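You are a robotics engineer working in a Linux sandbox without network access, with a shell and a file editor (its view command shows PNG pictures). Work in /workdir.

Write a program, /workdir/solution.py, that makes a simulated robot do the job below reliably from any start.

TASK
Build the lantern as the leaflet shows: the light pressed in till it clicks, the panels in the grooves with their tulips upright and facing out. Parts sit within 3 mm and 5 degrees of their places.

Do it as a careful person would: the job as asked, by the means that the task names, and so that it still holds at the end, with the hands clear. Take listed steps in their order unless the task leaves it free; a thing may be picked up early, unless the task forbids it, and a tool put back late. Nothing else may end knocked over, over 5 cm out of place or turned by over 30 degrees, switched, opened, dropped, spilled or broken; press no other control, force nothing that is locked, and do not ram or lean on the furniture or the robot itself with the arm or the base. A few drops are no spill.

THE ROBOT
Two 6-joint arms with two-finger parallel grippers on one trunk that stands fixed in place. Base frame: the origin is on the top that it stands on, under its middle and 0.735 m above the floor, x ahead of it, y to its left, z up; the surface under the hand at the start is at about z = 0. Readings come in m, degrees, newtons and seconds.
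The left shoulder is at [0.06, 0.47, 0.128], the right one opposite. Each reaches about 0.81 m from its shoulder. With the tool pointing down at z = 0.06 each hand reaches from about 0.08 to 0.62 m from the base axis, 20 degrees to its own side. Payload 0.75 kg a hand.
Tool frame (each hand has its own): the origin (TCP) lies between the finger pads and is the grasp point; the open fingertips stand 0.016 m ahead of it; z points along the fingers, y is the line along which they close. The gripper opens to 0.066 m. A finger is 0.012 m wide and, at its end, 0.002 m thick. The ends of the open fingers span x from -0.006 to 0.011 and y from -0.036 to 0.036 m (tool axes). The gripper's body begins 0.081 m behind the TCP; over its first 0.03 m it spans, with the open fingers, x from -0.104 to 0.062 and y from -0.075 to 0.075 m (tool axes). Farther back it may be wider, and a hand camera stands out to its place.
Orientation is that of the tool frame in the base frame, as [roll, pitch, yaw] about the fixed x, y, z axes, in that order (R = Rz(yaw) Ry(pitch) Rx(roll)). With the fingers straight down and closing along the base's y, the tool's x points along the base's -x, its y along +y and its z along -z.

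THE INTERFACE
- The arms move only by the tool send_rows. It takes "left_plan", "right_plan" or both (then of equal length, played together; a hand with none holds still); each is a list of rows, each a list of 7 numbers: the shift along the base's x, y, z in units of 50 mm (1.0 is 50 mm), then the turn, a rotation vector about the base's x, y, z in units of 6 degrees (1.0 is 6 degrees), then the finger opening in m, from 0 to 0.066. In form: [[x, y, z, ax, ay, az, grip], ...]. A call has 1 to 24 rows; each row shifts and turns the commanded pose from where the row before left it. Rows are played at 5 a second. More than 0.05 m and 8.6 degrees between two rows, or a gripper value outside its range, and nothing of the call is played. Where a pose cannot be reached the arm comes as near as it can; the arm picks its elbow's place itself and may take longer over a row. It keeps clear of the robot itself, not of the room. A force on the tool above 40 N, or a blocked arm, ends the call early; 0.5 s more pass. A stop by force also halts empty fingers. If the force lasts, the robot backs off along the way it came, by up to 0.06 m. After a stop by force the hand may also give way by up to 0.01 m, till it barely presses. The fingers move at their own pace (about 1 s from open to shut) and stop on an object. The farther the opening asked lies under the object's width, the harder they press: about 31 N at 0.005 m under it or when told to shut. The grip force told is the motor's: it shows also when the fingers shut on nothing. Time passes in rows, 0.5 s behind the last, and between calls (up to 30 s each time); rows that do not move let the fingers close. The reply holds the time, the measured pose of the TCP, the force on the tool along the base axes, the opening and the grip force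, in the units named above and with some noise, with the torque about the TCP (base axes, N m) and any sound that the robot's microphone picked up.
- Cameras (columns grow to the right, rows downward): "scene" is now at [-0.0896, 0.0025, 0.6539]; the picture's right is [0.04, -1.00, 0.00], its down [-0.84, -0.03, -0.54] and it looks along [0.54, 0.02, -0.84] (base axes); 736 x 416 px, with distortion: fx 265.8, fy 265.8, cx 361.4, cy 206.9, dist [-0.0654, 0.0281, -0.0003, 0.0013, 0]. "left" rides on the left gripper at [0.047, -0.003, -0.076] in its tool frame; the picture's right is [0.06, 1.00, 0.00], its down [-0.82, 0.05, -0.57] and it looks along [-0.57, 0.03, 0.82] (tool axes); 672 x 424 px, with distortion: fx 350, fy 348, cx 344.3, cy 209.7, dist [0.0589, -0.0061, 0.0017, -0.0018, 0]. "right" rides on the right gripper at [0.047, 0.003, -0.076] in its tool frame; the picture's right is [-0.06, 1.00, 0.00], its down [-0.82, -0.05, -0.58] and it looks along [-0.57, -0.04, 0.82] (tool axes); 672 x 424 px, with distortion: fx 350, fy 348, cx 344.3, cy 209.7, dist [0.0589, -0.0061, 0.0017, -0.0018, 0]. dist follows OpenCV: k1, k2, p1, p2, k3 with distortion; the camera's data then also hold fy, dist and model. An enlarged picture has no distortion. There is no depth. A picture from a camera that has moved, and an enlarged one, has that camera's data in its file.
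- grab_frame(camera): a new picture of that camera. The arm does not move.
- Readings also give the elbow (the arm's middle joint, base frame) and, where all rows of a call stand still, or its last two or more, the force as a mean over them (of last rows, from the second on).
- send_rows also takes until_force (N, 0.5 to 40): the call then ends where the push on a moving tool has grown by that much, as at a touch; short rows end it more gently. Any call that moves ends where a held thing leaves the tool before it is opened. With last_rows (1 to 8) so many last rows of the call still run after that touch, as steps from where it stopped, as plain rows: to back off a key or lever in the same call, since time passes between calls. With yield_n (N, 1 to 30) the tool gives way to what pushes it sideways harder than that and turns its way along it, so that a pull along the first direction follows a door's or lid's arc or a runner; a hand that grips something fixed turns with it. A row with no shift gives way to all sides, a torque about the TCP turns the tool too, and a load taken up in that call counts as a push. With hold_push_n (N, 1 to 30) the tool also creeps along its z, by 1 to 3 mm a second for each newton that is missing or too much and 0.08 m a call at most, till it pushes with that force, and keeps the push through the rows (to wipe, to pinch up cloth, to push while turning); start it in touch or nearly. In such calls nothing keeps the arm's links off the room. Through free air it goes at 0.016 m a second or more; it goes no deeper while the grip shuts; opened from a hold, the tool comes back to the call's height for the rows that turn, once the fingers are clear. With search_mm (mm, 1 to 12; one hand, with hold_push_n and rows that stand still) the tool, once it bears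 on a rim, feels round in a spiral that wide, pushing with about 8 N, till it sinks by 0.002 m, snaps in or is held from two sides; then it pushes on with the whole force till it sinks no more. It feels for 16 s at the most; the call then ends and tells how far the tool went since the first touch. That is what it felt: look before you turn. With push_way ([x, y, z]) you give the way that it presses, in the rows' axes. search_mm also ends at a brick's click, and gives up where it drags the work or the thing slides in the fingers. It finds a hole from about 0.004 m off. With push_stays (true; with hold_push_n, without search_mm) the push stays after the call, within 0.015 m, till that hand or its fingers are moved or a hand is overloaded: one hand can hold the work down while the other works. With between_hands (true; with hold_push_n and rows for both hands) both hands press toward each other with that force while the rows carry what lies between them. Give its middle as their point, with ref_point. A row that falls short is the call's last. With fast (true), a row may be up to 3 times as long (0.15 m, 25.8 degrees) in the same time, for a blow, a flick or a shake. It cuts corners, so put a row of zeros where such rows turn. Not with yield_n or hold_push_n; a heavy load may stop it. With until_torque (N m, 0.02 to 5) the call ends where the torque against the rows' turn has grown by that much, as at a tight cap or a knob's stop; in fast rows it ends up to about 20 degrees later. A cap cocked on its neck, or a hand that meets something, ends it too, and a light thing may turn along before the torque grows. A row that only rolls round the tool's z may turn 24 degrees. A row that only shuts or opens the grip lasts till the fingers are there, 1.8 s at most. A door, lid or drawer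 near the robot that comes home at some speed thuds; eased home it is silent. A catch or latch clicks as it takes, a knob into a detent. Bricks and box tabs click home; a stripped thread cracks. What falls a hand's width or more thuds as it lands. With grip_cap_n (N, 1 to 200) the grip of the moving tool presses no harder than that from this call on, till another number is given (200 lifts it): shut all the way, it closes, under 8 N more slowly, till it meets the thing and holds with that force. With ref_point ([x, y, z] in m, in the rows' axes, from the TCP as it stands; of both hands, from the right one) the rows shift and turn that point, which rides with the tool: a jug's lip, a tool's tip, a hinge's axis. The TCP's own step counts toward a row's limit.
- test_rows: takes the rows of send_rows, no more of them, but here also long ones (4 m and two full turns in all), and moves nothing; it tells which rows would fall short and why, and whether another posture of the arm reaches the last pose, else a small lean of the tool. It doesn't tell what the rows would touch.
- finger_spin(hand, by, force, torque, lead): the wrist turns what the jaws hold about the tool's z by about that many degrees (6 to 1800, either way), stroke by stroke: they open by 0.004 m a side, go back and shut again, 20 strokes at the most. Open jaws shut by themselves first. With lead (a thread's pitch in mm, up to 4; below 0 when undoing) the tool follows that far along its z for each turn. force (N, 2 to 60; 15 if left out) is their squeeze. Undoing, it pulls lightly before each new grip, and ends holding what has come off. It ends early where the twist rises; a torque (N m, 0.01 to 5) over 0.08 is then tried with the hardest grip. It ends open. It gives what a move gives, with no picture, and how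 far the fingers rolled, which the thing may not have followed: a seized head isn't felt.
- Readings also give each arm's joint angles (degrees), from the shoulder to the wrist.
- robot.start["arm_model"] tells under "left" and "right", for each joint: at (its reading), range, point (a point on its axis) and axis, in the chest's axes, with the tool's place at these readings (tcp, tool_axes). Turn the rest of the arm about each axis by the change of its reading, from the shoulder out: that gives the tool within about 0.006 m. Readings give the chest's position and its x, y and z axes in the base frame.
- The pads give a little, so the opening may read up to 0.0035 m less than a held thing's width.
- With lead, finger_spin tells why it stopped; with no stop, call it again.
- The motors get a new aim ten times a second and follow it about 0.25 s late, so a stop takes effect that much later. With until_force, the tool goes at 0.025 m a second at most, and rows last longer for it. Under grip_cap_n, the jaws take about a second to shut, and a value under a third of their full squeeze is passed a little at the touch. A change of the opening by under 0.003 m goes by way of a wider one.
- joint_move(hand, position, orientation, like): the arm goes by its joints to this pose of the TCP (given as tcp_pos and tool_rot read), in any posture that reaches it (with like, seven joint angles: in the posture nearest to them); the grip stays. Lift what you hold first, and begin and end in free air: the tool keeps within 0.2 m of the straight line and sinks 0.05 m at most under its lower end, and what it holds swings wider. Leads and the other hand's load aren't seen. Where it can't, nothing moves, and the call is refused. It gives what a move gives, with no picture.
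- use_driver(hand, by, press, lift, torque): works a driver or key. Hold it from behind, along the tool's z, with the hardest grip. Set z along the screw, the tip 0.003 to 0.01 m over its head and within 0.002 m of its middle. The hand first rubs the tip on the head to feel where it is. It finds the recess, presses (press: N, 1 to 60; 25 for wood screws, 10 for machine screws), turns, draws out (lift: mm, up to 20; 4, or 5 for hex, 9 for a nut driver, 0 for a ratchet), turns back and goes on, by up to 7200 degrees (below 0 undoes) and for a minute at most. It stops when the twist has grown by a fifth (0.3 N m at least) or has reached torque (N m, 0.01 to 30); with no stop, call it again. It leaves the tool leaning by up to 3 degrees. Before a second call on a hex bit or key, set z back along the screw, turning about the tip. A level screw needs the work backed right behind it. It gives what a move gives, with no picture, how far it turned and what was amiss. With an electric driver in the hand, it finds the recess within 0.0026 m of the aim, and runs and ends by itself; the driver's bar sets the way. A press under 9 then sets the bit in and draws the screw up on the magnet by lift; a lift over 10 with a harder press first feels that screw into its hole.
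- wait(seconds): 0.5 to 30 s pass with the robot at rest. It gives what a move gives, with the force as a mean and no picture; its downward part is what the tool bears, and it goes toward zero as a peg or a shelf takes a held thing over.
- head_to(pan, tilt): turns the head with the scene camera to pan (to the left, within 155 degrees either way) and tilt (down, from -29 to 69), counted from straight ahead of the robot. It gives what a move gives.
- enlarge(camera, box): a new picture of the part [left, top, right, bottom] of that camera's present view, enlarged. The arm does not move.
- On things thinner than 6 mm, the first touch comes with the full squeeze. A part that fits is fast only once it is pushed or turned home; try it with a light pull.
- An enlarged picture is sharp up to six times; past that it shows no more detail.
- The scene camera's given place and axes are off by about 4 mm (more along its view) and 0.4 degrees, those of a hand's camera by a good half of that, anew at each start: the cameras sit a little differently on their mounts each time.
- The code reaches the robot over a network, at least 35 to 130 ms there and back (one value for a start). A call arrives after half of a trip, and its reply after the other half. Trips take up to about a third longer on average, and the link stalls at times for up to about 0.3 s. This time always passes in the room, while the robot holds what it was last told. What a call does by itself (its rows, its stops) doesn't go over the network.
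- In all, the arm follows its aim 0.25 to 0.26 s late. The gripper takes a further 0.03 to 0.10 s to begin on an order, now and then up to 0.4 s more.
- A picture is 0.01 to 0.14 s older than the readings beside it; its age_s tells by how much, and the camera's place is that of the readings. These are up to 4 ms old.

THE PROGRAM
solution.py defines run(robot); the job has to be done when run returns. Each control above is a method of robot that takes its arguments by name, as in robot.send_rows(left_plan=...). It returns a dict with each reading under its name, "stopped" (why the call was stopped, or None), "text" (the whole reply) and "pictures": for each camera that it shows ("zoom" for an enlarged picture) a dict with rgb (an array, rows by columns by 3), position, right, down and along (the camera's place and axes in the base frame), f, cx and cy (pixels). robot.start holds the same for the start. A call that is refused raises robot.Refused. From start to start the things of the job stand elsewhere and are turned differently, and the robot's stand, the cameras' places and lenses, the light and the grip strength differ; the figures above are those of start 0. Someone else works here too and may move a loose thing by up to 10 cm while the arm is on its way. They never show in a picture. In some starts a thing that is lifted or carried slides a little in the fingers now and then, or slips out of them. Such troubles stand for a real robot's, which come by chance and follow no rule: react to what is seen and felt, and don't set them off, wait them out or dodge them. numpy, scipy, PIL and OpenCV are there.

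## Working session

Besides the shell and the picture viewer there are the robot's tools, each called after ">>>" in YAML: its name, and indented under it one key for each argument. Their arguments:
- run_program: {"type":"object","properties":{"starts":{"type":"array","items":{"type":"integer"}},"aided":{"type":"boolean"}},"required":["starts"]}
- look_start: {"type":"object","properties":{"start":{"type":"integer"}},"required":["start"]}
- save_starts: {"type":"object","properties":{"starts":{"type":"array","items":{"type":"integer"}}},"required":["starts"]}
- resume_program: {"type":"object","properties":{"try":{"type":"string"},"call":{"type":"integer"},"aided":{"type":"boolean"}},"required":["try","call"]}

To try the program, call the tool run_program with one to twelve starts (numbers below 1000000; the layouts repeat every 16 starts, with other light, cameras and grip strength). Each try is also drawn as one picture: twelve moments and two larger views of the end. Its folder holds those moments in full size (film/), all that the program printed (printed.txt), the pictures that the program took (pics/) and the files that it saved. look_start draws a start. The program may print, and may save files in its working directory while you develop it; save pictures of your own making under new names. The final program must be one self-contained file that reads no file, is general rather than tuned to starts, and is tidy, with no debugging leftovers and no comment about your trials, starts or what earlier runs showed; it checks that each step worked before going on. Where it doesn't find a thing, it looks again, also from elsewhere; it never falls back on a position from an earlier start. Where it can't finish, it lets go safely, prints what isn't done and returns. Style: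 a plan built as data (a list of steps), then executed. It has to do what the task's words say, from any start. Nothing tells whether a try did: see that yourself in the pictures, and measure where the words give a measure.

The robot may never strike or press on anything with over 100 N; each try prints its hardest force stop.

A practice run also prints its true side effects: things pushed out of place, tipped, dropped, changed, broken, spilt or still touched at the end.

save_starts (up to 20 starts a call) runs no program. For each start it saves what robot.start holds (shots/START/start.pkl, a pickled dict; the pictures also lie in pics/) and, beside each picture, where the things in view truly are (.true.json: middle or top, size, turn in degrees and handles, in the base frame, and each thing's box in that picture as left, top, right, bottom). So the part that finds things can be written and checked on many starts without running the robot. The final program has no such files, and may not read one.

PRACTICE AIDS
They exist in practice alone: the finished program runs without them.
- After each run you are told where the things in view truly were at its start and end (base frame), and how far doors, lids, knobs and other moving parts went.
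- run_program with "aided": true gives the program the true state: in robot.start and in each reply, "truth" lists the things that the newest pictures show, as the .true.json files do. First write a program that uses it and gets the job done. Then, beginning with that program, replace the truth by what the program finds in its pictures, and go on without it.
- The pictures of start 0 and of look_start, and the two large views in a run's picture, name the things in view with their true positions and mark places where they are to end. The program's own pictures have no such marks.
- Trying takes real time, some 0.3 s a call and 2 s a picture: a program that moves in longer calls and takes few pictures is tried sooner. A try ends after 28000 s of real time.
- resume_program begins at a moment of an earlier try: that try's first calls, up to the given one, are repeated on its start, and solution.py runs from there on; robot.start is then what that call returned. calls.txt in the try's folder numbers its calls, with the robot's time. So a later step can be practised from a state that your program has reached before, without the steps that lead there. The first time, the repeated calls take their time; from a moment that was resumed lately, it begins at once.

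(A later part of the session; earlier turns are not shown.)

```bash
cd /workdir && cat src/h_plan.py src/y_main.py; grep -n "HANDLING" -A22 src/b_shapes.py | head -80; ls runs/040_start207/pics/*.png | awk -F/ '{print $4}' | awk -F_ '$1>750 && $1<845' | tr '\n' ' '
```

```text
# ---------------------------------------------------------------- choosing grips
class Handling:
    """How a kind of part is handled (mm): its grips, each a cost and a tool pose in the part's axes; its width in
    the fingers; their opening on the way in and out; the height of the end that goes in first (tip); and the
    leeway with which that end has to be aimed (mm, degrees)."""

    def __init__(self, grips, width, opening, tip, leeway):
        self.grips, self.width, self.opening = grips, width * MM, opening * MM
        self.tip, self.leeway = UP * tip * MM, leeway

    def fills(self, opening):
        """Whether shut fingers that stand this far apart have such a part between them."""
        return max(0.8 * MM, self.width - 5 * MM) < opening < self.width + 2.5 * MM


def grip_at(point, heading, tilt, roll, depth):
    """The tool pose that has the point (mm) between the pads, depth (mm) nearer the tips than the TCP."""
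    return hand_pose(np.array(point) * MM, heading, tilt, roll) @ pose(np.array([-3, 0, -depth]) * MM)


ROUND, QUARTERS, ROLLS = range(0, 360, 15), (0, 90, 180, 270), (0, 180)
HANDLING = {
    "light": Handling([(tilt / 15, grip_at((0, 0, 13), heading, tilt, roll, 12)) for heading in range(0, 360, 10)
                       for tilt in (0, 6, 12, 17, 23, 31, 42) for roll in ROLLS[:1 + (tilt > 0)]],
                      50, 66, 0, (0.7, 0.7, 2, 1, 1, 3)),
    "post": Handling([(abs(tilt - 50) / 15 + (height - 70) / 25 + (depth - 5) / 3,
                       grip_at((0, 0, height), heading, tilt, roll, depth))
                      for heading in QUARTERS for tilt in (30, 40, 45, 50, 55, 60, 70, 80, 90)
                      for height in (70, 85, 100, 115) for roll in ROLLS for depth in (5, 12)],
                     20, 40, -TENON, (0.7, 0.7, 2, 0.8, 0.8, 1)),
    "panel": Handling([(tilt / 25 + abs(along) / 40,
                        grip_at((0, along * np.sign(heading), PANEL_HEIGHT - 14), heading, tilt, roll, 6))
                       for heading in (90, -90) for tilt in (0, 10, 20, 30, 35, 40, 45, 50) for along in (0, 12, 22)
                       for roll in ROLLS], 3, 22, 0, (0.7, 0.7, 2, 0.7, 0.7, 0.4)),
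    "frame": Handling([(tilt / 30 + (depth - 6) / 4,
                        pose(yaw=side) @ grip_at((0, (WINDOW + 70) / 2, FRAME_THICK / 2), heading, tilt, roll, depth))
                       for side in QUARTERS for heading in (0, 180) for tilt in (0, 10, 20, 30, 40, 50)
                       for roll in ROLLS for depth in (6, 14.5)],
                      70 - WINDOW, 44, 0, (0.7, 0.7, 2, 0.6, 0.6, 0.4)),
    "lid": Handling([(tilt / 20, grip_at((0, 0, LID_THICK + 17), heading, tilt, roll, 8))
                     for heading in ROUND for tilt, roll in ((0, 0), (15, 0), (15, 180), (30, 0), (45, 0))],
                    21, 42, -LID_PLUG, (0.7, 0.7, 2, 1, 1, 0.6)),
}
OVER = 0.022  # how far a part is held over the mouth of its seat
BACK = 0.04  # how far the open hand comes in, and leaves, along its fingers
POKE = 0.008  # the opening with which the fingertips push and press
TABLE = Body("table", where=pose())


class Seat:
    """A place for a part: the poses, in the axes of a base, that all make it, and how deep the part sinks into it."""

    def __init__(self, base, places, depth):
        self.base, self.places, self.depth = base, places, depth


class Move:
    """One way to take a part from its origin to a seat: the arm, its grip, and the postures at both ends."""

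    def __init__(self, cost, part, origin, seat, arm, grip):
        self.cost, self.part, self.origin, self.seat = cost, part, origin, seat
        self.arm, self.grip, self.start, self.end = arm, grip, None, None

    def __lt__(self, other):
        return self.cost < other.cost


def backed(tool, far=BACK):
    return tool @ pose((0, 0, -far))


def lift_from(depth):
    return max(0.028, depth + 0.016)


def cramp(room):
    """The cost of having only this much room."""
    return (0.012 / room - 1) * 1.2 if room > 1.5 * MM else np.inf


def cheapest(moves, costs, limit=np.inf):
    """The cheapest move under the limit, or None; the costs of each are worked out only as far as need be."""
    findings = {move: costs(move) for move in moves}
    heapq.heapify(moves)
    while moves and moves[0].cost < limit:
        move = heapq.heappop(moves)
        more = next(findings[move], None)
        if more is None:
            return move
        move.cost += more
        heapq.heappush(moves, move)
    return None


class Planner(Watcher):
    """Finds grips with which an arm can take a part and put it down without touching anything else."""

    def __init__(self, robot):
        super().__init__(robot)
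        self.tried = []  # the moves that have been begun

    @staticmethod
    def posture(arm, tool, rise, margin=4):
        """The posture for a tool pose and its strain, if the arm can also hold that pose raised by `rise`."""
        ends = [arm.joints_for(where, np.array([0, 0, 90, 0, 60, 0])) if arm.chain.postures(where, 0) else None
                for where in (tool, raised(tool, rise))]
        if any(joints is None or arm.chain.spare(joints) < margin or joints[4] < 8 + margin for joints in ends):
            return None, np.inf
        return ends[0], max(8 / max(arm.chain.spare(q), 1) + (18 / q[4]) ** 2 + (q[3] / 90) ** 2 + (q[5] / 150) ** 2
                            for q in ends)

    def room(self, arm, part, joints, rise):
        """The clearance of a hand that comes in open to the posture, and of the shut hand above it."""
        handling, tool, least = HANDLING[part.name], arm.tool_at(joints), 0.012
        for end, opening in ((tool, handling.opening), (backed(tool), handling.opening),
                             (raised(tool, rise), handling.width)):
            path = least > -1 * MM and arm.line(joints, end)
            if not path:
                return -1.0
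            least = min(least, self.clearance(arm, path, opening, spare=[part], enough=0.012, alone=True))
        return least

    def sunk(self, part):
        """How far the part has to rise to be free of all that it stands in."""
        skin = apply(part.where, part.shape.skin)
        others = [body for body in self.things if body is not part and distance(skin, body).min() < 0.03]
        return next((rise for rise in np.arange(0, 0.15, 0.002)
                     if all(distance(skin + UP * (rise + 0.006), body).min() > 0.005 for body in others)), 0.15)

    def costs(self, move):
        """Works out a move, yielding what each finding adds to its cost; the quick ones come first."""
        arm, part, seat = move.arm, move.part, move.seat
        lift, lower = lift_from(move.origin.depth), seat.depth + OVER
        move.start, strain = self.posture(arm, part.where @ move.grip, lift)
        yield 0.5 * strain
        yield sum(np.abs(old.start - move.start).max() < 8 for old in self.tried if (old.part, old.arm) == (part, arm))
        ends = sorted((self.posture(arm, seat.base.where @ place @ move.grip, lower) for place in seat.places),
                      key=lambda end: end[1])
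        yield ends[0][1]
        skin = hand_shape(HANDLING[part.name].opening).skin
        yield 0 if distance(apply(part.where @ move.grip, skin[skin[:, 2] < -0.06]), part).min() > 0.008 else np.inf
        yield cramp(self.room(arm, part, move.start, lift))
        cost, move.end = min(((strain + cramp(self.room(arm, part, end, lower)), end) for end, strain in ends[:3]
                              if end is not None), key=lambda option: option[0])
        yield cost - ends[0][1]
        yield 0 if arm.permits(move.start) else np.inf

    def best_move(self, parts, seat, limit=np.inf):
        """The cheapest move of any of the parts from where it is to the seat, or None."""
        moves = []
        for part in parts:
            places = [part.where @ pose(yaw=yaw) for yaw in LOOKALIKES.get(part.name, [0])]
            origin = Seat(TABLE, places, self.sunk(part))
            moves += [Move(cost, part, origin, seat, arm, grip)
                      for arm in self.arms for cost, grip in HANDLING[part.name].grips]
        return cheapest(moves, self.costs, limit)

    def poke_costs(self, move):
        """Works out a move of the fingertips on top of a part, as costs() does one with a grip."""
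        arm = move.arm
        move.start, strain = self.posture(arm, move.part.where @ move.grip, 0.03)
        yield strain
        stroke = arm.line(move.start, move.seat.places[0] @ move.grip)
        ways = stroke and [stroke, *(arm.line(end, backed(arm.tool_at(end))) for end in (move.start, stroke[-1]))]
        yield 0 if ways and all(ways) else np.inf
        yield cramp(self.clearance(arm, sum(ways, [move.start]), POKE, spare=[move.part], enough=0.012, alone=True))
        yield 0 if arm.permits(move.start) else np.inf

    def best_poke(self, light, shift):
        """The cheapest move in which the fingertips bear on the light's top and take it along by the shift."""
        point = UP * LIGHT_HEIGHT - 10 * unit(shift) @ light.where[:3, :3]
        ends = [Seat(TABLE, [where], 0) for where in (light.where, shifted(light.where, shift))]
        moves = [Move(tilt / 20, light, *ends, arm, grip_at(point, heading, tilt, roll, 16)) for arm in self.arms
                 for heading in range(0, 360, 10) for tilt in (0, 15, 30, 40) for roll in ROLLS[:1 + (tilt > 0)]]
        return cheapest(moves, self.poke_costs)

    def ways_out(self, light):
        """The shifts by which the light can slide to more open ground, the best first."""
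        others = [body for body in self.things + self.fixtures if body is not light]
        skin = apply(raised(light.where, 5 * MM), light.shape.skin)

        def space(points):
            return min(distance(np.vstack(points), body).min() for body in others)

        def openness(shift):
            return space([light.where[:3, 3] + shift + 0.12 * UP])

        shifts = [turn([0, 0, yaw]) @ (0.07, 0, 0) for yaw in ROUND]
        return sorted((shift for shift in shifts if space(np.linspace(skin, skin + shift, 4)) > 2 * MM
                       and openness(shift) > openness(0) + 0.015), key=openness, reverse=True)

# ---------------------------------------------------------------- the job
def plan():
    """The leaflet's steps, each a title, an action and its arguments. Posts and panels begin with the place that is
    farthest from their rack. Where one grip won't do, a post is first stood in its hole any way round, and the left
    panel changes hands in the far grooves."""
    posts = {"far right": 90, "near right": 0, "far left": 180, "near left": 270}
    panels = {"left": 270, "far": 180, "near": 0, "right": 90}
    recess = Spot((0, 0, -CATCH_DEPTH), CATCH_DEPTH, turns=ROUND[::3])
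    hole = functools.partial(Spot, (-CORNER, -CORNER, 0), TENON)
    grooves = functools.partial(Spot, (-CORNER, 0, 0), POST)
    handovers = {"left": grooves(panels["far"])}
    return [("find the parts", Builder.survey),
            ("lay the light in its recess", Builder.fit, "light", recess),
            ("press the light in", Builder.press, "light", Spot((0, 0, -RECESS_DEPTH), RECESS_DEPTH)),
            *[(f"stand the {where} post", Builder.fit, "post", hole(side), hole(side, QUARTERS))
              for where, side in posts.items()],
            *[(f"slide in the {where} panel", Builder.fit, "panel", grooves(side), handovers.get(where))
              for where, side in panels.items()],
            ("set the frame on the pegs", Builder.fit, "frame", Spot((0, 0, POST), PEG, turns=QUARTERS)),
            ("put the lid on", Builder.fit, "lid", Spot((0, 0, POST + FRAME_THICK), LID_PLUG, turns=QUARTERS)),
            ("check the lantern", Builder.inspect)]


def carry_out(builder, title, action, *arguments):
    """Does one step, trying again after a mishap; tells whether it is done."""
    for attempt in range(6):
        try:
            if attempt:
                builder.recover()
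            action(builder, *arguments)
            return True
        except Exception as trouble:
            print(f"{title}: {trouble}")
            P('TROUBLE',builder.robot.n,title,trouble if isinstance(trouble,Trouble) else traceback.format_exc()[-600:])
    return False


def run(robot):
    builder, steps = Builder(robot), plan()
    while steps and carry_out(builder, *steps[0]):
        steps.pop(0)
    if steps:
        builder.give_up()
        print("Not done:", "; ".join(step[0] for step in steps))
    else:
        print("The lantern is built.")
751_zoom.png 752_left.png 753_right.png 755_zoom.png 756_left.png 757_right.png 762_zoom.png 763_left.png 764_zoom.png 770_zoom.png 771_right.png 779_zoom.png 780_right.png 787_zoom.png 788_zoom.png 789_zoom.png 790_zoom.png 792_zoom.png 793_right.png 794_zoom.png 796_zoom.png 797_zoom.png 798_zoom.png 800_zoom.png 801_right.png 802_zoom.png 806_zoom.png 807_right.png 817_zoom.png 818_zoom.png 819_zoom.png 820_zoom.png 822_zoom.png 823_right.png 824_zoom.png 829_zoom.png 830_right.png 836_zoom.png 837_right.png 842_zoom.png 843_zoom.png 844_right.png 
```

```bash
cd /workdir && cat src/e_arm.py; cat mont.py; cat res.sh; cat build.sh; cat e1.py
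```

```text
class Trouble(Exception):
    """A step did not work."""


class Calibration:
    """Learns from camera fixes how far the tool truly lies from its reading, as a smooth function of the joints."""

    def __init__(self, chain):
        self.chain, self.joints, self.features, self.errors, self.noises = chain, [], [], [], []
        self.weights = self.inverse = None

    def _features(self, joints):
        """What one standard deviation of each joint offset, sag and mounting error does to the tool."""
        tool, slope = self.chain.jacobian(joints)
        lever = (tool[:3, 3] - self.chain.shoulder) / MM
        lean = np.vstack([np.cross(np.eye(3), lever).T * np.radians(1), np.eye(3)])
        hand, fore, upper = np.hypot(*tool[:2, 2]), *np.sin(np.radians([joints[1] + joints[2], joints[1] + 11]))
        sag = np.column_stack([slope[:, 1] * (upper + 0.6 * fore), slope[:, 2] * fore,
                               slope[:, 3] * slope[2, 3] / 3.5, slope[:, 4] * slope[2, 4] / 3.5, slope[:, 2] * hand])
        own = np.kron(np.diag([1.0, 0.4]), tool[:3, :3])
        return np.hstack([slope * [1.5, 1.5, 2.0, 2.5, 2.5, 3.0], 0.5 * sag, 3.0 * np.eye(6)[:, :3], 0.4 * lean, own])

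    def _covariance(self, joints, features):
        near = np.exp(-0.5 * (((np.array(self.joints) - joints) / [25, 25, 30, 40, 40, 90]) ** 2).sum(1))
        return np.hstack([features @ other.T + share * doubt_of(1.0, tilt=0.3)
                          for other, share in zip(self.features, near)])

    def add(self, joints, error, noise):
        """Takes in a fix, in place of earlier ones from the same posture."""
        keep = [np.abs(known - joints).max() > 2.5 for known in self.joints]
        for values in (self.joints, self.features, self.errors, self.noises):
            values[:] = itertools.compress(values, keep)
        self.joints.append(joints)
        self.features.append(self._features(joints))
        self.errors.append(error)
        self.noises.append(noise + doubt_of(0.4, tilt=0.15))
        total = np.vstack([self._covariance(*known) for known in zip(self.joints, self.features)])
        for k, block in enumerate(self.noises):
            total[6 * k:6 * k + 6, 6 * k:6 * k + 6] += block
        self.inverse = np.linalg.inv(total)
        self.weights = self.inverse @ np.concatenate(self.errors)

    def error(self, joints):
        return self._covariance(joints, self._features(joints)) @ self.weights if self.joints else np.zeros(6)

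    def doubt(self, joints):
        features = self._features(joints)
        doubt = features @ features.T + doubt_of(1.2, tilt=0.36)
        if self.joints:
            shared = self._covariance(joints, features)
            doubt -= shared @ self.inverse @ shared.T
        return doubt


class Lag:
    """Learns how far each joint's aim has to lead it (degrees), for the weight on it and for its friction."""

    def __init__(self, chain):
        self.chain = chain
        self.weights = np.array([[0, 0.2, 0, 0], [1.55, 0.14, 0.77, 0], [1.55, 0.14, 0.77, 0],
                                 [3, 0.12, 1.5, 0], [3, 0.08, 1.5, 0], [0, 0.3, 0, 0]], float)
        self.doubts = [np.diag([slope, 0.07, 0.4 * slope, 0.1]) ** 2 for slope in (0.4, 0.4, 0.4, 3, 3, 3)]

    def _features(self, joints, way):
        tool, points, axes, _ = self.chain.links(joints)
        masses = ((2, 0.5, points[2]), (3, 0.75, (points[2] + points[4]) / 2), (6, 0.9, apply(tool, (0, 0, -0.11))))
        moment = sum(mass * np.cross(axes, centre - points)[:, 2] * (np.arange(6) < count)
                     for count, mass, centre in masses)
        return np.column_stack([moment, way, way * np.abs(moment), np.ones(6)])

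    def lead(self, joints, way):
        return (self._features(joints, way) * self.weights).sum(1)

    def learn(self, joints, way, lead, which):
        for k, features in enumerate(self._features(joints, way)):
            if which[k]:
                self.doubts[k][3, 3] += 0.025 ** 2
                gain = self.doubts[k] @ features / (features @ self.doubts[k] @ features + 0.14 ** 2)
                self.weights[k] += gain * np.clip(lead[k] - features @ self.weights[k], -0.5, 0.5)
                self.doubts[k] -= np.outer(gain, features @ self.doubts[k])


class Arm:
    """One arm: its readings, where its tool truly is, and how it is moved."""
    OPEN, PARKED = 0.066, np.array([5.0, -22.0, 85.0, 0.0, 105.0, 0.0])
    STRIDE = np.array([2.5, 3.0, 3.0, 5.0, 5.0, 7.0])  # of the joints in one row
    ELBOW = np.array(list(itertools.product((-15, 80), (-58, 58), (320,)))) * MM  # its corners on the upper arm

    def __init__(self, rig, side):
        start = rig.robot.start
        self.rig, self.side = rig, side
        self.chain = Chain(start["arm_model"][side], np.array(start["chest position"]))
        self.calibration, self.lag = Calibration(self.chain), Lag(self.chain)
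        self.read(start)
        self.aim, self.grip, self.awake = self.joints, self.OPEN, False
        self.told_mount = self.mount = inverse(self.chain.forward(self.joints)) @ View(start["pictures"][side]).told
        self.load = self.hold = None  # the part in the fingers, and its pose in the tool's axes
        self.standpoint = None  # the posture of the last fix, and the hand as it was seen there

    def read(self, reply):
        """Takes in a reply; the joint angles are sharpened with the finer readings of the tool and the elbow."""
        value = {name: np.array(reply[f"{self.side}_{name}"], float)
                 for name in ("joint angles", "tcp_pos", "tool_rot", "elbow", "force", "opening")}
        joints = value["joint angles"][self.chain.moving]
        tool, slope = self.chain.jacobian(joints)
        _, points, axes, _ = self.chain.links(joints)
        elbow = np.cross(axes, points[2] - points).T * np.radians(1) / MM * [1, 1, 0, 0, 0, 0]
        told = pose(value["tcp_pos"], Rotation.from_euler("xyz", value["tool_rot"], degrees=True).as_matrix())
        weights = np.repeat([10, 20, 4, 20, 20], 3)
        misses = np.r_[gap(tool, told), (value["elbow"] - points[2]) / MM, np.zeros(6)]
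        self.joints = joints + np.linalg.lstsq(np.vstack([slope, elbow, np.eye(6)]) * weights[:, None],
                                               misses * weights, rcond=None)[0]
        self.force, self.opening = value["force"], float(value["opening"])

    def tool_at(self, joints):
        return nudged(self.chain.forward(joints), self.calibration.error(joints))

    @property
    def tool(self):
        return self.tool_at(self.joints)

    def eye_at(self, joints):
        return apply(self.tool_at(joints), self.mount[:3, 3])

    def joints_for(self, target, near=None):
        """The joint readings at which the tool truly is at the target, or None."""
        joints = self.joints if near is None else near
        for _ in range(3):
            joints = self.chain.nearest(nudged(target, -self.calibration.error(joints)), joints)
            if joints is None:
                return None
        return joints

    def line(self, joints, target, step=0.015):
        """The postures along the straight way from a posture to the target, or None where the arm can't follow."""
        start = self.tool_at(joints)
        way = gap(start, target)
        count = int(max(norm(way[:3]) * MM / step, norm(way[3:]) / 5)) + 1
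        path = [joints]
        for k in range(count):
            path.append(self.joints_for(nudged(start, way * (k + 1) / count), path[-1]))
            if path[-1] is None or np.abs(path[-1] - path[-2]).max() > 25:
                return None
        return path[1:]

    def retreats(self, joints):
        """Postures above and behind this one, through which a way may lead."""
        tool = self.chain.forward(joints)
        inward = unit((self.chain.shoulder - tool[:3, 3]) * [1, 1, 0])
        shifts = [UP * rise + aside for rise in (0.05, 0.11, 0.18, 0.26)
                  for aside in (0, 0.08 * inward, -0.4 * rise * inward, -0.06 * tool[:3, 2])]
        found = [self.chain.nearest(shifted(tool, shift), joints, 2.0) for shift in shifts]
        found += [joints - [0, lift, bend, 0, 0, 0]
                  for lift, bend in ((0, 15), (0, 35), (12, 0), (12, 20), (28, 0), (28, 20))]
        return [q for q in found if q is not None and np.abs(q - joints).max() < 70 and self.chain.spare(q) > 2]

    def bodies(self, joints=None):
        """The hand and the links, as things that hide or are in the way."""
        joints = self.joints if joints is None else joints
        _, points, _, rotations = self.chain.links(joints)
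        tool = self.tool_at(joints)
        bodies = [Body("hand", hand_shape(self.opening), tool)]
        for low, high, where in (((-30, -30, -140), (30, 30, -215), tool),
                                 ((-28, -38, -30), (28, 38, 320), pose(points[2], rotations[2])),
                                 ((-30, -50, 0), (60, 50, 330), pose(points[1], rotations[1])),
                                 ((-55, -65, -128), (55, 65, 30), pose(points[1], rotations[0]))):
            bodies.append(Body("link", Shape(), where))
            bodies[-1].shape.solid(low, high)
        return bodies

    def play(self, path):
        """Leads the aim through the postures, one to a row."""
        poses = [self.chain.forward(joints) for joints in [self.aim, *path]]
        rows = []
        for a, b in zip(poses, poses[1:]):
            step = gap(a, b)
            parts = int(max(norm(step[:3]) / 45, norm(step[3:]) / 8)) + 1
            rows += [row_of(step / parts, self.grip)] * parts
        for first in range(0, len(rows), 24):
            reply = self.rig.call("send_rows", **{f"{self.side}_plan": rows[first:first + 24]})
            if reply["stopped"] or "out of reach" in reply["text"]:
                self.aim, self.awake = self.joints, False
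                raise Trouble(f"the {self.side} arm was stopped: {reply['stopped'] or 'out of reach'}")
        self.aim = path[-1]

    def permits(self, joints):
        """Whether the robot, which keeps clear of itself, lets a tightly folded arm come down to this posture with
        the fingers as they are."""
        if joints[2] < 128:
            return True
        tool = self.chain.forward(joints + self.lag.lead(joints, np.zeros(6)))
        tool = shifted(tool, 2 * MM * unit((self.chain.shoulder - tool[:3, 3]) * [1, 1, 0]))
        above = self.chain.nearest(raised(tool, 0.15), joints)
        poses = [self.chain.forward(via) for via in np.linspace(self.aim, joints if above is None else above, 7)]
        rows = [row_of(gap(a, b), self.grip) for a, b in zip(poses, [*poses[1:], tool])]
        return "would fall short" not in self.rig.robot.test_rows(**{f"{self.side}_plan": rows})["text"]

    def wake(self, shift):
        """Shifts the tool by its joints, after which its aim is known exactly."""
        told = shifted(self.chain.forward(self.joints), shift)
        aim, like = self.chain.nearest(told, self.joints), np.zeros(7)
        if aim is None:
            raise Trouble(f"the {self.side} arm can't reach {np.round(told[:3, 3], 3)}")
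        like[self.chain.moving] = aim
        self.rig.call("joint_move", hand=self.side, position=told[:3, 3].tolist(), like=like.tolist(),
                      orientation=Rotation.from_matrix(told[:3, :3]).as_euler("xyz", degrees=True).tolist())
        self.aim, self.awake = aim, True

    def follow(self, path, touching=False):
        """Leads the joints through the postures; in free air it then takes the strain off them."""
        way, aims, first = np.zeros(6), [], self.joints
        for last, joints in zip([first, *path], path):
            way = np.clip(0.9 * way + (joints - last) / 0.08, -1, 1)
            aims.append(joints + self.lag.lead(joints, way))
        rest = [] if touching else [aims[-1], path[-1] + self.lag.lead(path[-1], way * [0.2, 0.2, 0.2, 1, 1, 1])]
        self.play(aims + rest)
        if self.awake and not touching:
            moved = way * (self.joints - [first, *path][max(0, len(path) - 5)])
            self.lag.learn(self.joints, way, aims[-1] - self.joints, (moved > 0.5) | (np.arange(6) > 2))

    def path_to(self, target, step=0.015, start=None):
        path = self.line(self.joints if start is None else start, target, step)
        if path is None:
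            raise Trouble(f"the {self.side} arm can't reach {np.round(target[:3, 3], 3)}")
        return path

    def glide(self, path):
        """Follows the postures through free air, slowing down at the end."""
        before = [self.joints, *path][-2]
        self.follow([*path[:-1], before + 0.65 * (path[-1] - before), path[-1]])

    def move(self, target, step=0.015):
        self.glide(self.path_to(target, step))

    def solve(self, joints, target, point, free, leeway):
        """The change of the free joints that best takes a point (tool axes) to the target, and what is left over,
        joint scatter included; leeway says how much each of the six misses (mm, degrees) matters."""
        tool, offset = self.tool_at(joints), pose(point)
        slope = self.chain.jacobian(joints)[1]
        slope[:3] += np.cross(slope[3:].T, tool[:3, :3] @ point).T * np.radians(1) / MM
        slope, miss = slope[:, free] / np.array(leeway)[:, None], gap(tool @ offset, target @ offset) / leeway
        change = np.zeros(6)
        change[free] = np.linalg.solve(slope.T @ slope + 0.15 ** 2 * np.eye(len(free)), slope.T @ miss)
        return change, norm(miss - slope @ change[free]) ** 2 + norm(0.15 * slope) ** 2

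    def trim(self, target, point=(0, 0, 0), leeway=(0.8, 0.8, 1.5, 0.8, 0.8, 0.8), tries=5):
        """Corrects the pose till it is within leeway, leaving the big joints, which stick, alone where it can;
        returns how far the point is still off."""
        for _ in range(tries):
            if np.abs(gap(self.tool @ pose(point), target @ pose(point)) / leeway).max() < 1:
                break
            choices = [self.solve(self.joints, target, point, [*big, 3, 4, 5], leeway)
                       for count in range(4) for big in itertools.combinations(range(3), count)]
            change = min(choices, key=lambda choice: choice[1] - 0.5 * (np.abs(choice[0][:3]) > 0.25).sum())[0]
            self.follow([self.joints + change])
        return norm(apply(self.tool, point) - apply(target, point))

    def swing(self, joints, height):
        """The change of the shoulder alone that raises the tool by about this height."""
        return np.eye(6)[1] * height / MM / self.chain.jacobian(joints)[1][2, 1]

    def stab(self, target, point, depth, leeway):
        """Aims with the wrist, then lowers the point through the target with the shoulder alone."""
        landing = self.joints
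        for _ in range(2):
            landing = landing + self.solve(landing, target, point, [1, 3, 4, 5], leeway)[0]
        start, end = np.where(np.arange(6) == 1, self.joints, landing), landing - self.swing(landing, depth)
        self.follow(list(np.linspace(start, end, int(abs(end[1] - start[1]) / 0.3) + 2)), touching=True)

        self.grip = opening
        self.play([self.aim] * 2)


def row_of(step, grip):
    """The row of send_rows for a step (mm, degrees)."""
    return [*(step / [50, 50, 50, 6, 6, 6]).tolist(), float(grip)]


import sys
from PIL import Image, ImageDraw
def mont(files,out,cols=2,scale=1.0,crop=None):
    ims=[Image.open(f).convert('RGB') for f in files]
    if crop: ims=[i.crop(crop) for i in ims]
    ims=[i.resize((int(i.width*scale),int(i.height*scale)),Image.LANCZOS) for i in ims]
    w=max(i.width for i in ims);h=max(i.height for i in ims)
    im=Image.new('RGB',(w*cols,h*((len(ims)+cols-1)//cols)))
    for k,i in enumerate(ims):
        ImageDraw.Draw(i).text((3,3),files[k].split('/')[-1],fill=(0,255,255))
        im.paste(i,((k%cols)*w,(k//cols)*h))
    im.save(out)
if __name__=='__main__':
    cols=int(sys.argv[1]);scale=float(sys.argv[2]);a=sys.argv[3:]
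    crop=None
    if a[0].startswith('crop='): crop=tuple(map(int,a[0][5:].split(',')));a=a[1:]
    mont(a,'/workdir/pics/m.png',cols,scale,crop)
#!/bin/bash
# res.sh try call extra.py
cd /workdir; python3 - "$1" "$2" > state_tmp.py <<'PY'
import sys,zlib,base64,glob
d=sorted(glob.glob(f'/workdir/runs/{sys.argv[1]}*'))[0]
print('STATE=%r\nCALL=%s'%(base64.b64encode(zlib.compress(open(f'{d}/state_{sys.argv[2]}.pkl','rb').read())),sys.argv[2]))
PY
shift; shift; ./build.sh state_tmp.py "$@"
#!/bin/bash
cd /workdir; cat src/[a-y]_*.py devrun.py "$@" > solution.py; python3 -c "import ast;ast.parse(open('solution.py').read())"
def run(robot):
    if 'STATE' in globals(): rig=resumed(robot)
    else: rig=Builder(wrapped(robot));rig.k=0
    rec=Builder.recover
    def recover(s): check(s);rec(s)
    Builder.recover=recover
    try:
        if globals().get('RECOVER'): rig.recover()
        for step in plan()[rig.k:globals().get('LAST')]:
            P('STEP',step[0])
            if not carry_out(rig,*step): P('GIVE UP');rig.give_up();return
            rig.k+=1;check(rig)
        P('ALL DONE')
    except Exception: P(traceback.format_exc()[-700:])
```

```bash
cd /workdir/runs/040_start207/pics && python3 /workdir/mont.py 3 0.7 771_right.png 780_right.png 779_zoom.png 793_right.png 801_right.png 807_right.png 823_right.png 830_right.png 837_right.png
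```

```text
(no output)
```

View /workdir/pics/m.png

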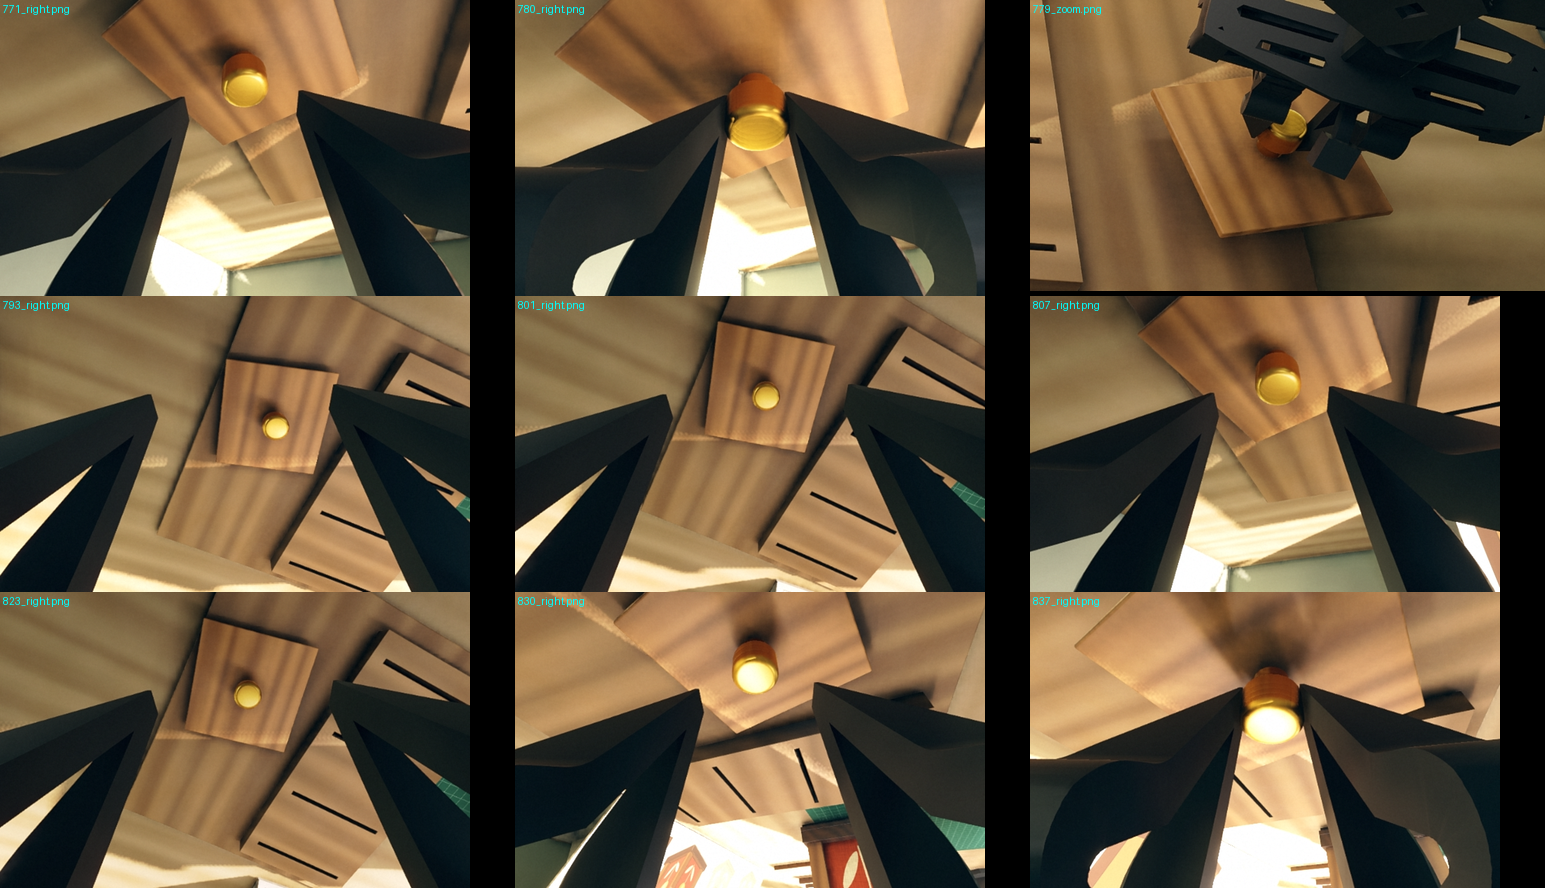

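>>> run_program:
  starts: [208,209,210,211,212,213,214,215]

```text
start 208: the program ran to its end; ended at 878 s after 546 calls; force stops 0; side effects: none; picture: runs/041_start208/film.png
truly, at the start (base frame, m): lantern plinth middle [0.316, -0.075, 0.014], turned -90.0 degrees; grooved post middle [0.261, 0.301, 0.089], turned 0.0 degrees; tulip panel middle [0.264, -0.295, 0.073], turned -90.0 degrees; grooved post middle [0.261, 0.237, 0.089], turned 0.0 degrees; tulip panel middle [0.334, -0.295, 0.073], turned -90.0 degrees; grooved post middle [0.261, 0.173, 0.089], turned 180.0 degrees; tulip panel middle [0.404, -0.295, 0.073], turned -90.0 degrees; grooved post middle [0.261, 0.109, 0.089], turned -90.0 degrees; tulip panel middle [0.474, -0.295, 0.073], turned -90.0 degrees; top frame middle [0.411, 0.205, 0.026], turned -90.0 degrees; lantern lid middle [0.515, -0.477, 0.027], turned -18.0 degrees; puck light middle [0.235, -0.401, 0.023], turned 140.0 degrees; post board middle [0.366, 0.205, 0.013], turned -90.0 degrees; panel board middle [0.366, -0.355, 0.013], turned -90.0 degrees; lantern leaflet middle [0.629, -0.024, 0.133], turned -89.0 degrees
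truly, at the end (base frame, m): lantern plinth middle [0.316, -0.075, 0.014], turned -90.0 degrees; grooved post middle [0.371, -0.13, 0.092], turned 90.0 degrees; tulip panel middle [0.26, -0.076, 0.092], turned -90.0 degrees; grooved post middle [0.261, -0.13, 0.092], turned 0.0 degrees; tulip panel middle [0.317, -0.02, 0.092], turned -180.0 degrees; grooved post middle [0.261, -0.02, 0.092], turned -90.0 degrees; grooved post middle [0.371, -0.02, 0.092], turned 180.0 degrees; top frame middle [0.316, -0.075, 0.163], turned -90.0 degrees; lantern lid middle [0.317, -0.074, 0.178], turned 0.0 degrees; panel board middle [0.366, -0.355, 0.013], turned -90.0 degrees; post board middle [0.366, 0.205, 0.013], turned -90.0 degrees
The lantern is built.

start 209: the program ran to its end; ended at 1046 s after 588 calls; force stops 0; side effects: none; picture: runs/041_start209/film.png
truly, at the start (base frame, m): lantern plinth middle [0.216, -0.025, 0.014], turned -90.0 degrees; grooved post middle [0.161, 0.351, 0.089], turned 0.0 degrees; tulip panel middle [0.164, -0.245, 0.073], turned -90.0 degrees; grooved post middle [0.161, 0.287, 0.089], turned 0.0 degrees; tulip panel middle [0.234, -0.245, 0.073], turned -90.0 degrees; grooved post middle [0.161, 0.223, 0.089], turned 180.0 degrees; tulip panel middle [0.304, -0.245, 0.073], turned -90.0 degrees; grooved post middle [0.161, 0.159, 0.089], turned -90.0 degrees; tulip panel middle [0.374, -0.245, 0.073], turned -90.0 degrees; top frame middle [0.311, 0.255, 0.026], turned -90.0 degrees; lantern lid middle [0.338, -0.457, 0.025], turned 66.0 degrees; puck light middle [0.149, -0.358, 0.023], turned 121.0 degrees; post board middle [0.266, 0.255, 0.013], turned -90.0 degrees; lantern leaflet middle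 [0.526, 0.065, 0.133], turned -91.0 degrees; panel board middle [0.266, -0.305, 0.013], turned -90.0 degrees
truly, at the end (base frame, m): lantern plinth middle [0.216, -0.025, 0.014], turned -90.0 degrees; grooved post middle [0.271, 0.03, 0.092], turned 180.0 degrees; tulip panel middle [0.216, -0.079, 0.092], turned 0.0 degrees; grooved post middle [0.271, -0.08, 0.092], turned 90.0 degrees; tulip panel middle [0.161, -0.025, 0.092], turned -90.0 degrees; grooved post middle [0.161, 0.03, 0.092], turned -90.0 degrees; tulip panel middle [0.271, -0.025, 0.092], turned 90.0 degrees; grooved post middle [0.161, -0.08, 0.092], turned 0.0 degrees; tulip panel middle [0.215, 0.031, 0.092], turned -180.0 degrees; top frame middle [0.216, -0.025, 0.163], turned 0.0 degrees; lantern lid middle [0.215, -0.026, 0.178], turned -180.0 degrees; panel board middle [0.266, -0.305, 0.013], turned -90.0 degrees; post board middle [0.266, 0.255, 0.013], turned -90.0 degrees
The lantern is built.

start 210: the program ran to its end; ended at 975 s after 588 calls; force stops 0; side effects: none; picture: runs/041_start210/film.png
truly, at the start (base frame, m): lantern plinth middle [0.316, -0.075, 0.014], turned -90.0 degrees; grooved post middle [0.261, 0.301, 0.089], turned 0.0 degrees; tulip panel middle [0.264, -0.295, 0.073], turned -90.0 degrees; grooved post middle [0.261, 0.237, 0.089], turned 0.0 degrees; tulip panel middle [0.334, -0.295, 0.073], turned -90.0 degrees; grooved post middle [0.261, 0.173, 0.089], turned 180.0 degrees; tulip panel middle [0.404, -0.295, 0.073], turned -90.0 degrees; grooved post middle [0.261, 0.109, 0.089], turned -90.0 degrees; tulip panel middle [0.474, -0.295, 0.073], turned -90.0 degrees; top frame middle [0.411, 0.205, 0.026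], turned -90.0 degrees; lantern lid middle [0.3, -0.497, 0.026], turned 12.0 degrees; puck light middle [0.445, -0.531, 0.014], turned -11.0 degrees; post board middle [0.366, 0.205, 0.013], turned -90.0 degrees; lantern leaflet middle [0.632, -0.073, 0.133], turned -91.0 degrees; panel board middle [0.366, -0.355, 0.013], turned -90.0 degrees
truly, at the end (base frame, m): lantern plinth middle [0.316, -0.075, 0.014], turned -90.0 degrees; grooved post middle [0.371, -0.13, 0.092], turned 90.0 degrees; tulip panel middle [0.261, -0.075, 0.092], turned -90.0 degrees; grooved post middle [0.261, -0.13, 0.092], turned 0.0 degrees; tulip panel middle [0.316, -0.02, 0.092], turned -180.0 degrees; grooved post middle [0.371, -0.02, 0.092], turned 180.0 degrees; grooved post middle [0.261, -0.02, 0.092], turned -91.0 degrees; tulip panel middle [0.315, -0.13, 0.092], turned 0.0 degrees; top frame middle [0.316, -0.075, 0.163], turned -90.0 degrees; lantern lid middle [0.315, -0.075, 0.178], turned 90.0 degrees; panel board middle [0.366, -0.355, 0.013], turned -90.0 degrees; post board middle [0.366, 0.205, 0.013], turned -90.0 degrees
The lantern is built.

start 211: the program ran to its end; ended at 900 s after 550 calls; force stops 0; side effects: none; picture: runs/041_start211/film.png
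truly, at the start (base frame, m): lantern plinth middle [0.316, -0.075, 0.014], turned -90.0 degrees; grooved post middle [0.261, 0.301, 0.089], turned 0.0 degrees; tulip panel middle [0.262, -0.307, 0.073], turned -94.0 degrees; grooved post middle [0.261, 0.237, 0.089], turned 0.0 degrees; tulip panel middle [0.332, -0.312, 0.073], turned -94.0 degrees; grooved post middle [0.261, 0.173, 0.089], turned 180.0 degrees; tulip panel middle [0.402, -0.317, 0.073], turned -94.0 degrees; grooved post middle [0.261, 0.109, 0.089], turned -90.0 degrees; tulip panel middle [0.471, -0.322, 0.073], turned -94.0 degrees; top frame middle [0.411, 0.205, 0.026], turned -90.0 degrees; lantern lid middle [0.495, -0.472, 0.027], turned -132.0 degrees; puck light middle [0.307, -0.455, 0.023], turned 41.0 degrees; post board middle [0.366, 0.205, 0.013], turned -90.0 degrees; panel board middle [0.359, -0.374, 0.013], turned -94.0 degrees; lantern leaflet middle [0.632, -0.057, 0.133], turned -89.0 degrees
truly, at the end (base frame, m): lantern plinth middle [0.316, -0.075, 0.014], turned -90.0 degrees; grooved post middle [0.371, -0.13, 0.092], turned 89.0 degrees; tulip panel middle [0.261, -0.075, 0.092], turned -90.0 degrees; grooved post middle [0.261, -0.13, 0.092], turned 1.0 degrees; tulip panel middle [0.316, -0.02, 0.092], turned 180.0 degrees; grooved post middle [0.371, -0.02, 0.092], turned 180.0 degrees; grooved post middle [0.261, -0.02, 0.092], turned -91.0 degrees; tulip panel middle [0.317, -0.13, 0.092], turned 0.0 degrees; top frame middle [0.316, -0.075, 0.163], turned -90.0 degrees; lantern lid middle [0.316, -0.075, 0.178], turned -90.0 degrees; panel board middle [0.359, -0.374, 0.013], turned -94.0 degrees; post board middle [0.366, 0.205, 0.013], turned -90.0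 degrees
The lantern is built.

start 212: the program ran to its end; ended at 941 s after 585 calls; force stops 0; side effects: none; picture: runs/041_start212/film.png
truly, at the start (base frame, m): lantern plinth middle [0.316, -0.075, 0.014], turned -90.0 degrees; grooved post middle [0.261, 0.301, 0.089], turned 0.0 degrees; tulip panel middle [0.264, -0.295, 0.073], turned -90.0 degrees; grooved post middle [0.261, 0.237, 0.089], turned 0.0 degrees; tulip panel middle [0.334, -0.295, 0.073], turned -90.0 degrees; grooved post middle [0.261, 0.173, 0.089], turned 180.0 degrees; tulip panel middle [0.404, -0.295, 0.073], turned -90.0 degrees; grooved post middle [0.261, 0.109, 0.089], turned -90.0 degrees; tulip panel middle [0.474, -0.295, 0.073], turned -90.0 degrees; top frame middle [0.411, 0.205, 0.026], turned -90.0 degrees; lantern lid middle [0.522, -0.439, 0.026], turned 49.0 degrees; puck light middle [0.206, -0.458, 0.02], turned 25.0 degrees; post board middle [0.366, 0.205, 0.013], turned -90.0 degrees; panel board middle [0.366, -0.355, 0.013], turned -90.0 degrees; lantern leaflet middle [0.63, -0.07, 0.133], turned -91.0 degrees
truly, at the end (base frame, m): lantern plinth middle [0.316, -0.075, 0.014], turned -90.0 degrees; grooved post middle [0.371, -0.13, 0.092], turned 90.0 degrees; tulip panel middle [0.261, -0.074, 0.092], turned -90.0 degrees; grooved post middle [0.261, -0.13, 0.092], turned 0.0 degrees; tulip panel middle [0.315, -0.02, 0.092], turned 180.0 degrees; grooved post middle [0.371, -0.02, 0.092], turned -180.0 degrees; grooved post middle [0.261, -0.02, 0.092], turned -90.0 degrees; tulip panel middle [0.316, -0.13, 0.092], turned 0.0 degrees; top frame middle [0.316, -0.074, 0.163], turned -90.0 degrees; lantern lid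 middle [0.316, -0.074, 0.178], turned 90.0 degrees; panel board middle [0.366, -0.355, 0.013], turned -90.0 degrees; post board middle [0.366, 0.205, 0.013], turned -90.0 degrees
The lantern is built.

start 213: the program ran to its end; ended at 907 s after 553 calls; force stops 0; side effects: none; picture: runs/041_start213/film.png
truly, at the start (base frame, m): lantern plinth middle [0.316, -0.075, 0.014], turned -90.0 degrees; grooved post middle [0.261, 0.301, 0.089], turned 0.0 degrees; tulip panel middle [0.259, -0.308, 0.073], turned -89.0 degrees; grooved post middle [0.261, 0.237, 0.089], turned 0.0 degrees; tulip panel middle [0.329, -0.307, 0.073], turned -89.0 degrees; grooved post middle [0.261, 0.173, 0.089], turned 180.0 degrees; tulip panel middle [0.399, -0.306, 0.073], turned -89.0 degrees; grooved post middle [0.261, 0.109, 0.089], turned -90.0 degrees; tulip panel middle [0.469, -0.304, 0.073], turned -89.0 degrees; top frame middle [0.411, 0.205, 0.026], turned -90.0 degrees; lantern lid middle [0.397, -0.539, 0.023], turned -121.0 degrees; puck light middle [0.201, -0.281, 0.02], turned 109.0 degrees; post board middle [0.366, 0.205, 0.013], turned -90.0 degrees; panel board middle [0.362, -0.366, 0.013], turned -89.0 degrees; lantern leaflet middle [0.63, -0.075, 0.133], turned -89.0 degrees
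truly, at the end (base frame, m): lantern plinth middle [0.316, -0.075, 0.014], turned -90.0 degrees; grooved post middle [0.371, -0.13, 0.092], turned 90.0 degrees; tulip panel middle [0.261, -0.075, 0.092], turned -90.0 degrees; grooved post middle [0.261, -0.13, 0.092], turned 1.0 degrees; tulip panel middle [0.316, -0.021, 0.092], turned -180.0 degrees; grooved post middle [0.261, -0.02, 0.092], turned -90.0 degrees; grooved post middle [0.371, -0.02, 0.092], turned -180.0 degrees; tulip panel middle [0.316, -0.13, 0.092], turned 0.0 degrees; top frame middle [0.316, -0.075, 0.163], turned -90.0 degrees; lantern lid middle [0.315, -0.075, 0.178], turned -90.0 degrees; panel board middle [0.362, -0.366, 0.013], turned -89.0 degrees; post board middle [0.366, 0.205, 0.013], turned -90.0 degrees
The lantern is built.

start 214: the program ran to its end; ended at 1064 s after 656 calls; force stops 0; side effects: none; picture: runs/041_start214/film.png
truly, at the start (base frame, m): lantern plinth middle [0.316, 0.025, 0.014], turned -90.0 degrees; grooved post middle [0.261, 0.401, 0.089], turned 0.0 degrees; tulip panel middle [0.264, -0.195, 0.073], turned -90.0 degrees; grooved post middle [0.261, 0.337, 0.089], turned 0.0 degrees; tulip panel middle [0.334, -0.195, 0.073], turned -90.0 degrees; grooved post middle [0.261, 0.273, 0.089], turned 180.0 degrees; tulip panel middle [0.404, -0.195, 0.073], turned -90.0 degrees; grooved post middle [0.261, 0.209, 0.089], turned -90.0 degrees; tulip panel middle [0.474, -0.195, 0.073], turned -90.0 degrees; top frame middle [0.411, 0.305, 0.026], turned -90.0 degrees; lantern lid middle [0.527, -0.338, 0.025], turned 151.0 degrees; puck light middle [0.29, -0.384, 0.023], turned 165.0 degrees; panel board middle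 [0.366, -0.255, 0.013], turned -90.0 degrees; post board middle [0.366, 0.305, 0.013], turned -90.0 degrees; lantern leaflet middle [0.627, 0.031, 0.133], turned -89.0 degrees
truly, at the end (base frame, m): lantern plinth middle [0.316, 0.025, 0.014], turned -90.0 degrees; grooved post middle [0.371, -0.03, 0.092], turned 90.0 degrees; tulip panel middle [0.371, 0.025, 0.092], turned 90.0 degrees; grooved post middle [0.261, -0.03, 0.092], turned 0.0 degrees; tulip panel middle [0.317, 0.08, 0.092], turned 180.0 degrees; grooved post middle [0.261, 0.08, 0.092], turned -90.0 degrees; tulip panel middle [0.261, 0.026, 0.092], turned -91.0 degrees; grooved post middle [0.371, 0.08, 0.092], turned 180.0 degrees; tulip panel middle [0.315, -0.03, 0.092], turned 0.0 degrees; top frame middle [0.316, 0.025, 0.163], turned -90.0 degrees; lantern lid middle [0.317, 0.026, 0.178], turned 180.0 degrees; post board middle [0.366, 0.305, 0.013], turned -90.0 degrees; panel board middle [0.366, -0.255, 0.013], turned -90.0 degrees
put the lid on: the lid is no longer where it was
The lantern is built.

start 215: the program ran to its end; ended at 972 s after 590 calls; force stops 0; side effects: none; picture: runs/041_start215/film.png
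truly, at the start (base frame, m): lantern plinth middle [0.316, -0.075, 0.014], turned -90.0 degrees; grooved post middle [0.261, 0.301, 0.089], turned 0.0 degrees; tulip panel middle [0.264, -0.295, 0.073], turned -90.0 degrees; grooved post middle [0.261, 0.237, 0.089], turned 0.0 degrees; tulip panel middle [0.334, -0.295, 0.073], turned -90.0 degrees; grooved post middle [0.261, 0.173, 0.089], turned 180.0 degrees; tulip panel middle [0.404, -0.295, 0.073], turned -90.0 degrees; grooved post middle [0.261, 0.109, 0.089], turned -90.0 degrees; tulip panel middle [0.474, -0.295, 0.073], turned -90.0 degrees; top frame middle [0.411, 0.205, 0.026], turned -90.0 degrees; lantern lid middle [0.458, -0.547, 0.022], turned 134.0 degrees; puck light middle [0.16, -0.359, 0.014], turned -163.0 degrees; post board middle [0.366, 0.205, 0.013], turned -90.0 degrees; panel board middle [0.366, -0.355, 0.013], turned -90.0 degrees; lantern leaflet middle [0.634, -0.075, 0.133], turned -90.0 degrees
truly, at the end (base frame, m): lantern plinth middle [0.316, -0.075, 0.014], turned -90.0 degrees; grooved post middle [0.371, -0.13, 0.092], turned 90.0 degrees; tulip panel middle [0.316, -0.02, 0.092], turned -180.0 degrees; grooved post middle [0.261, -0.13, 0.092], turned 0.0 degrees; tulip panel middle [0.261, -0.075, 0.092], turned -90.0 degrees; grooved post middle [0.371, -0.02, 0.092], turned 180.0 degrees; grooved post middle [0.261, -0.02, 0.092], turned -90.0 degrees; tulip panel middle [0.317, -0.13, 0.092], turned 0.0 degrees; top frame middle [0.317, -0.075, 0.163], turned -90.0 degrees; lantern lid middle [0.317, -0.075, 0.178], turned 180.0 degrees; panel board middle [0.366, -0.355, 0.013], turned -90.0 degrees; post board middle [0.366, 0.205, 0.013], turned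 -90.0 degrees
The lantern is built.
```

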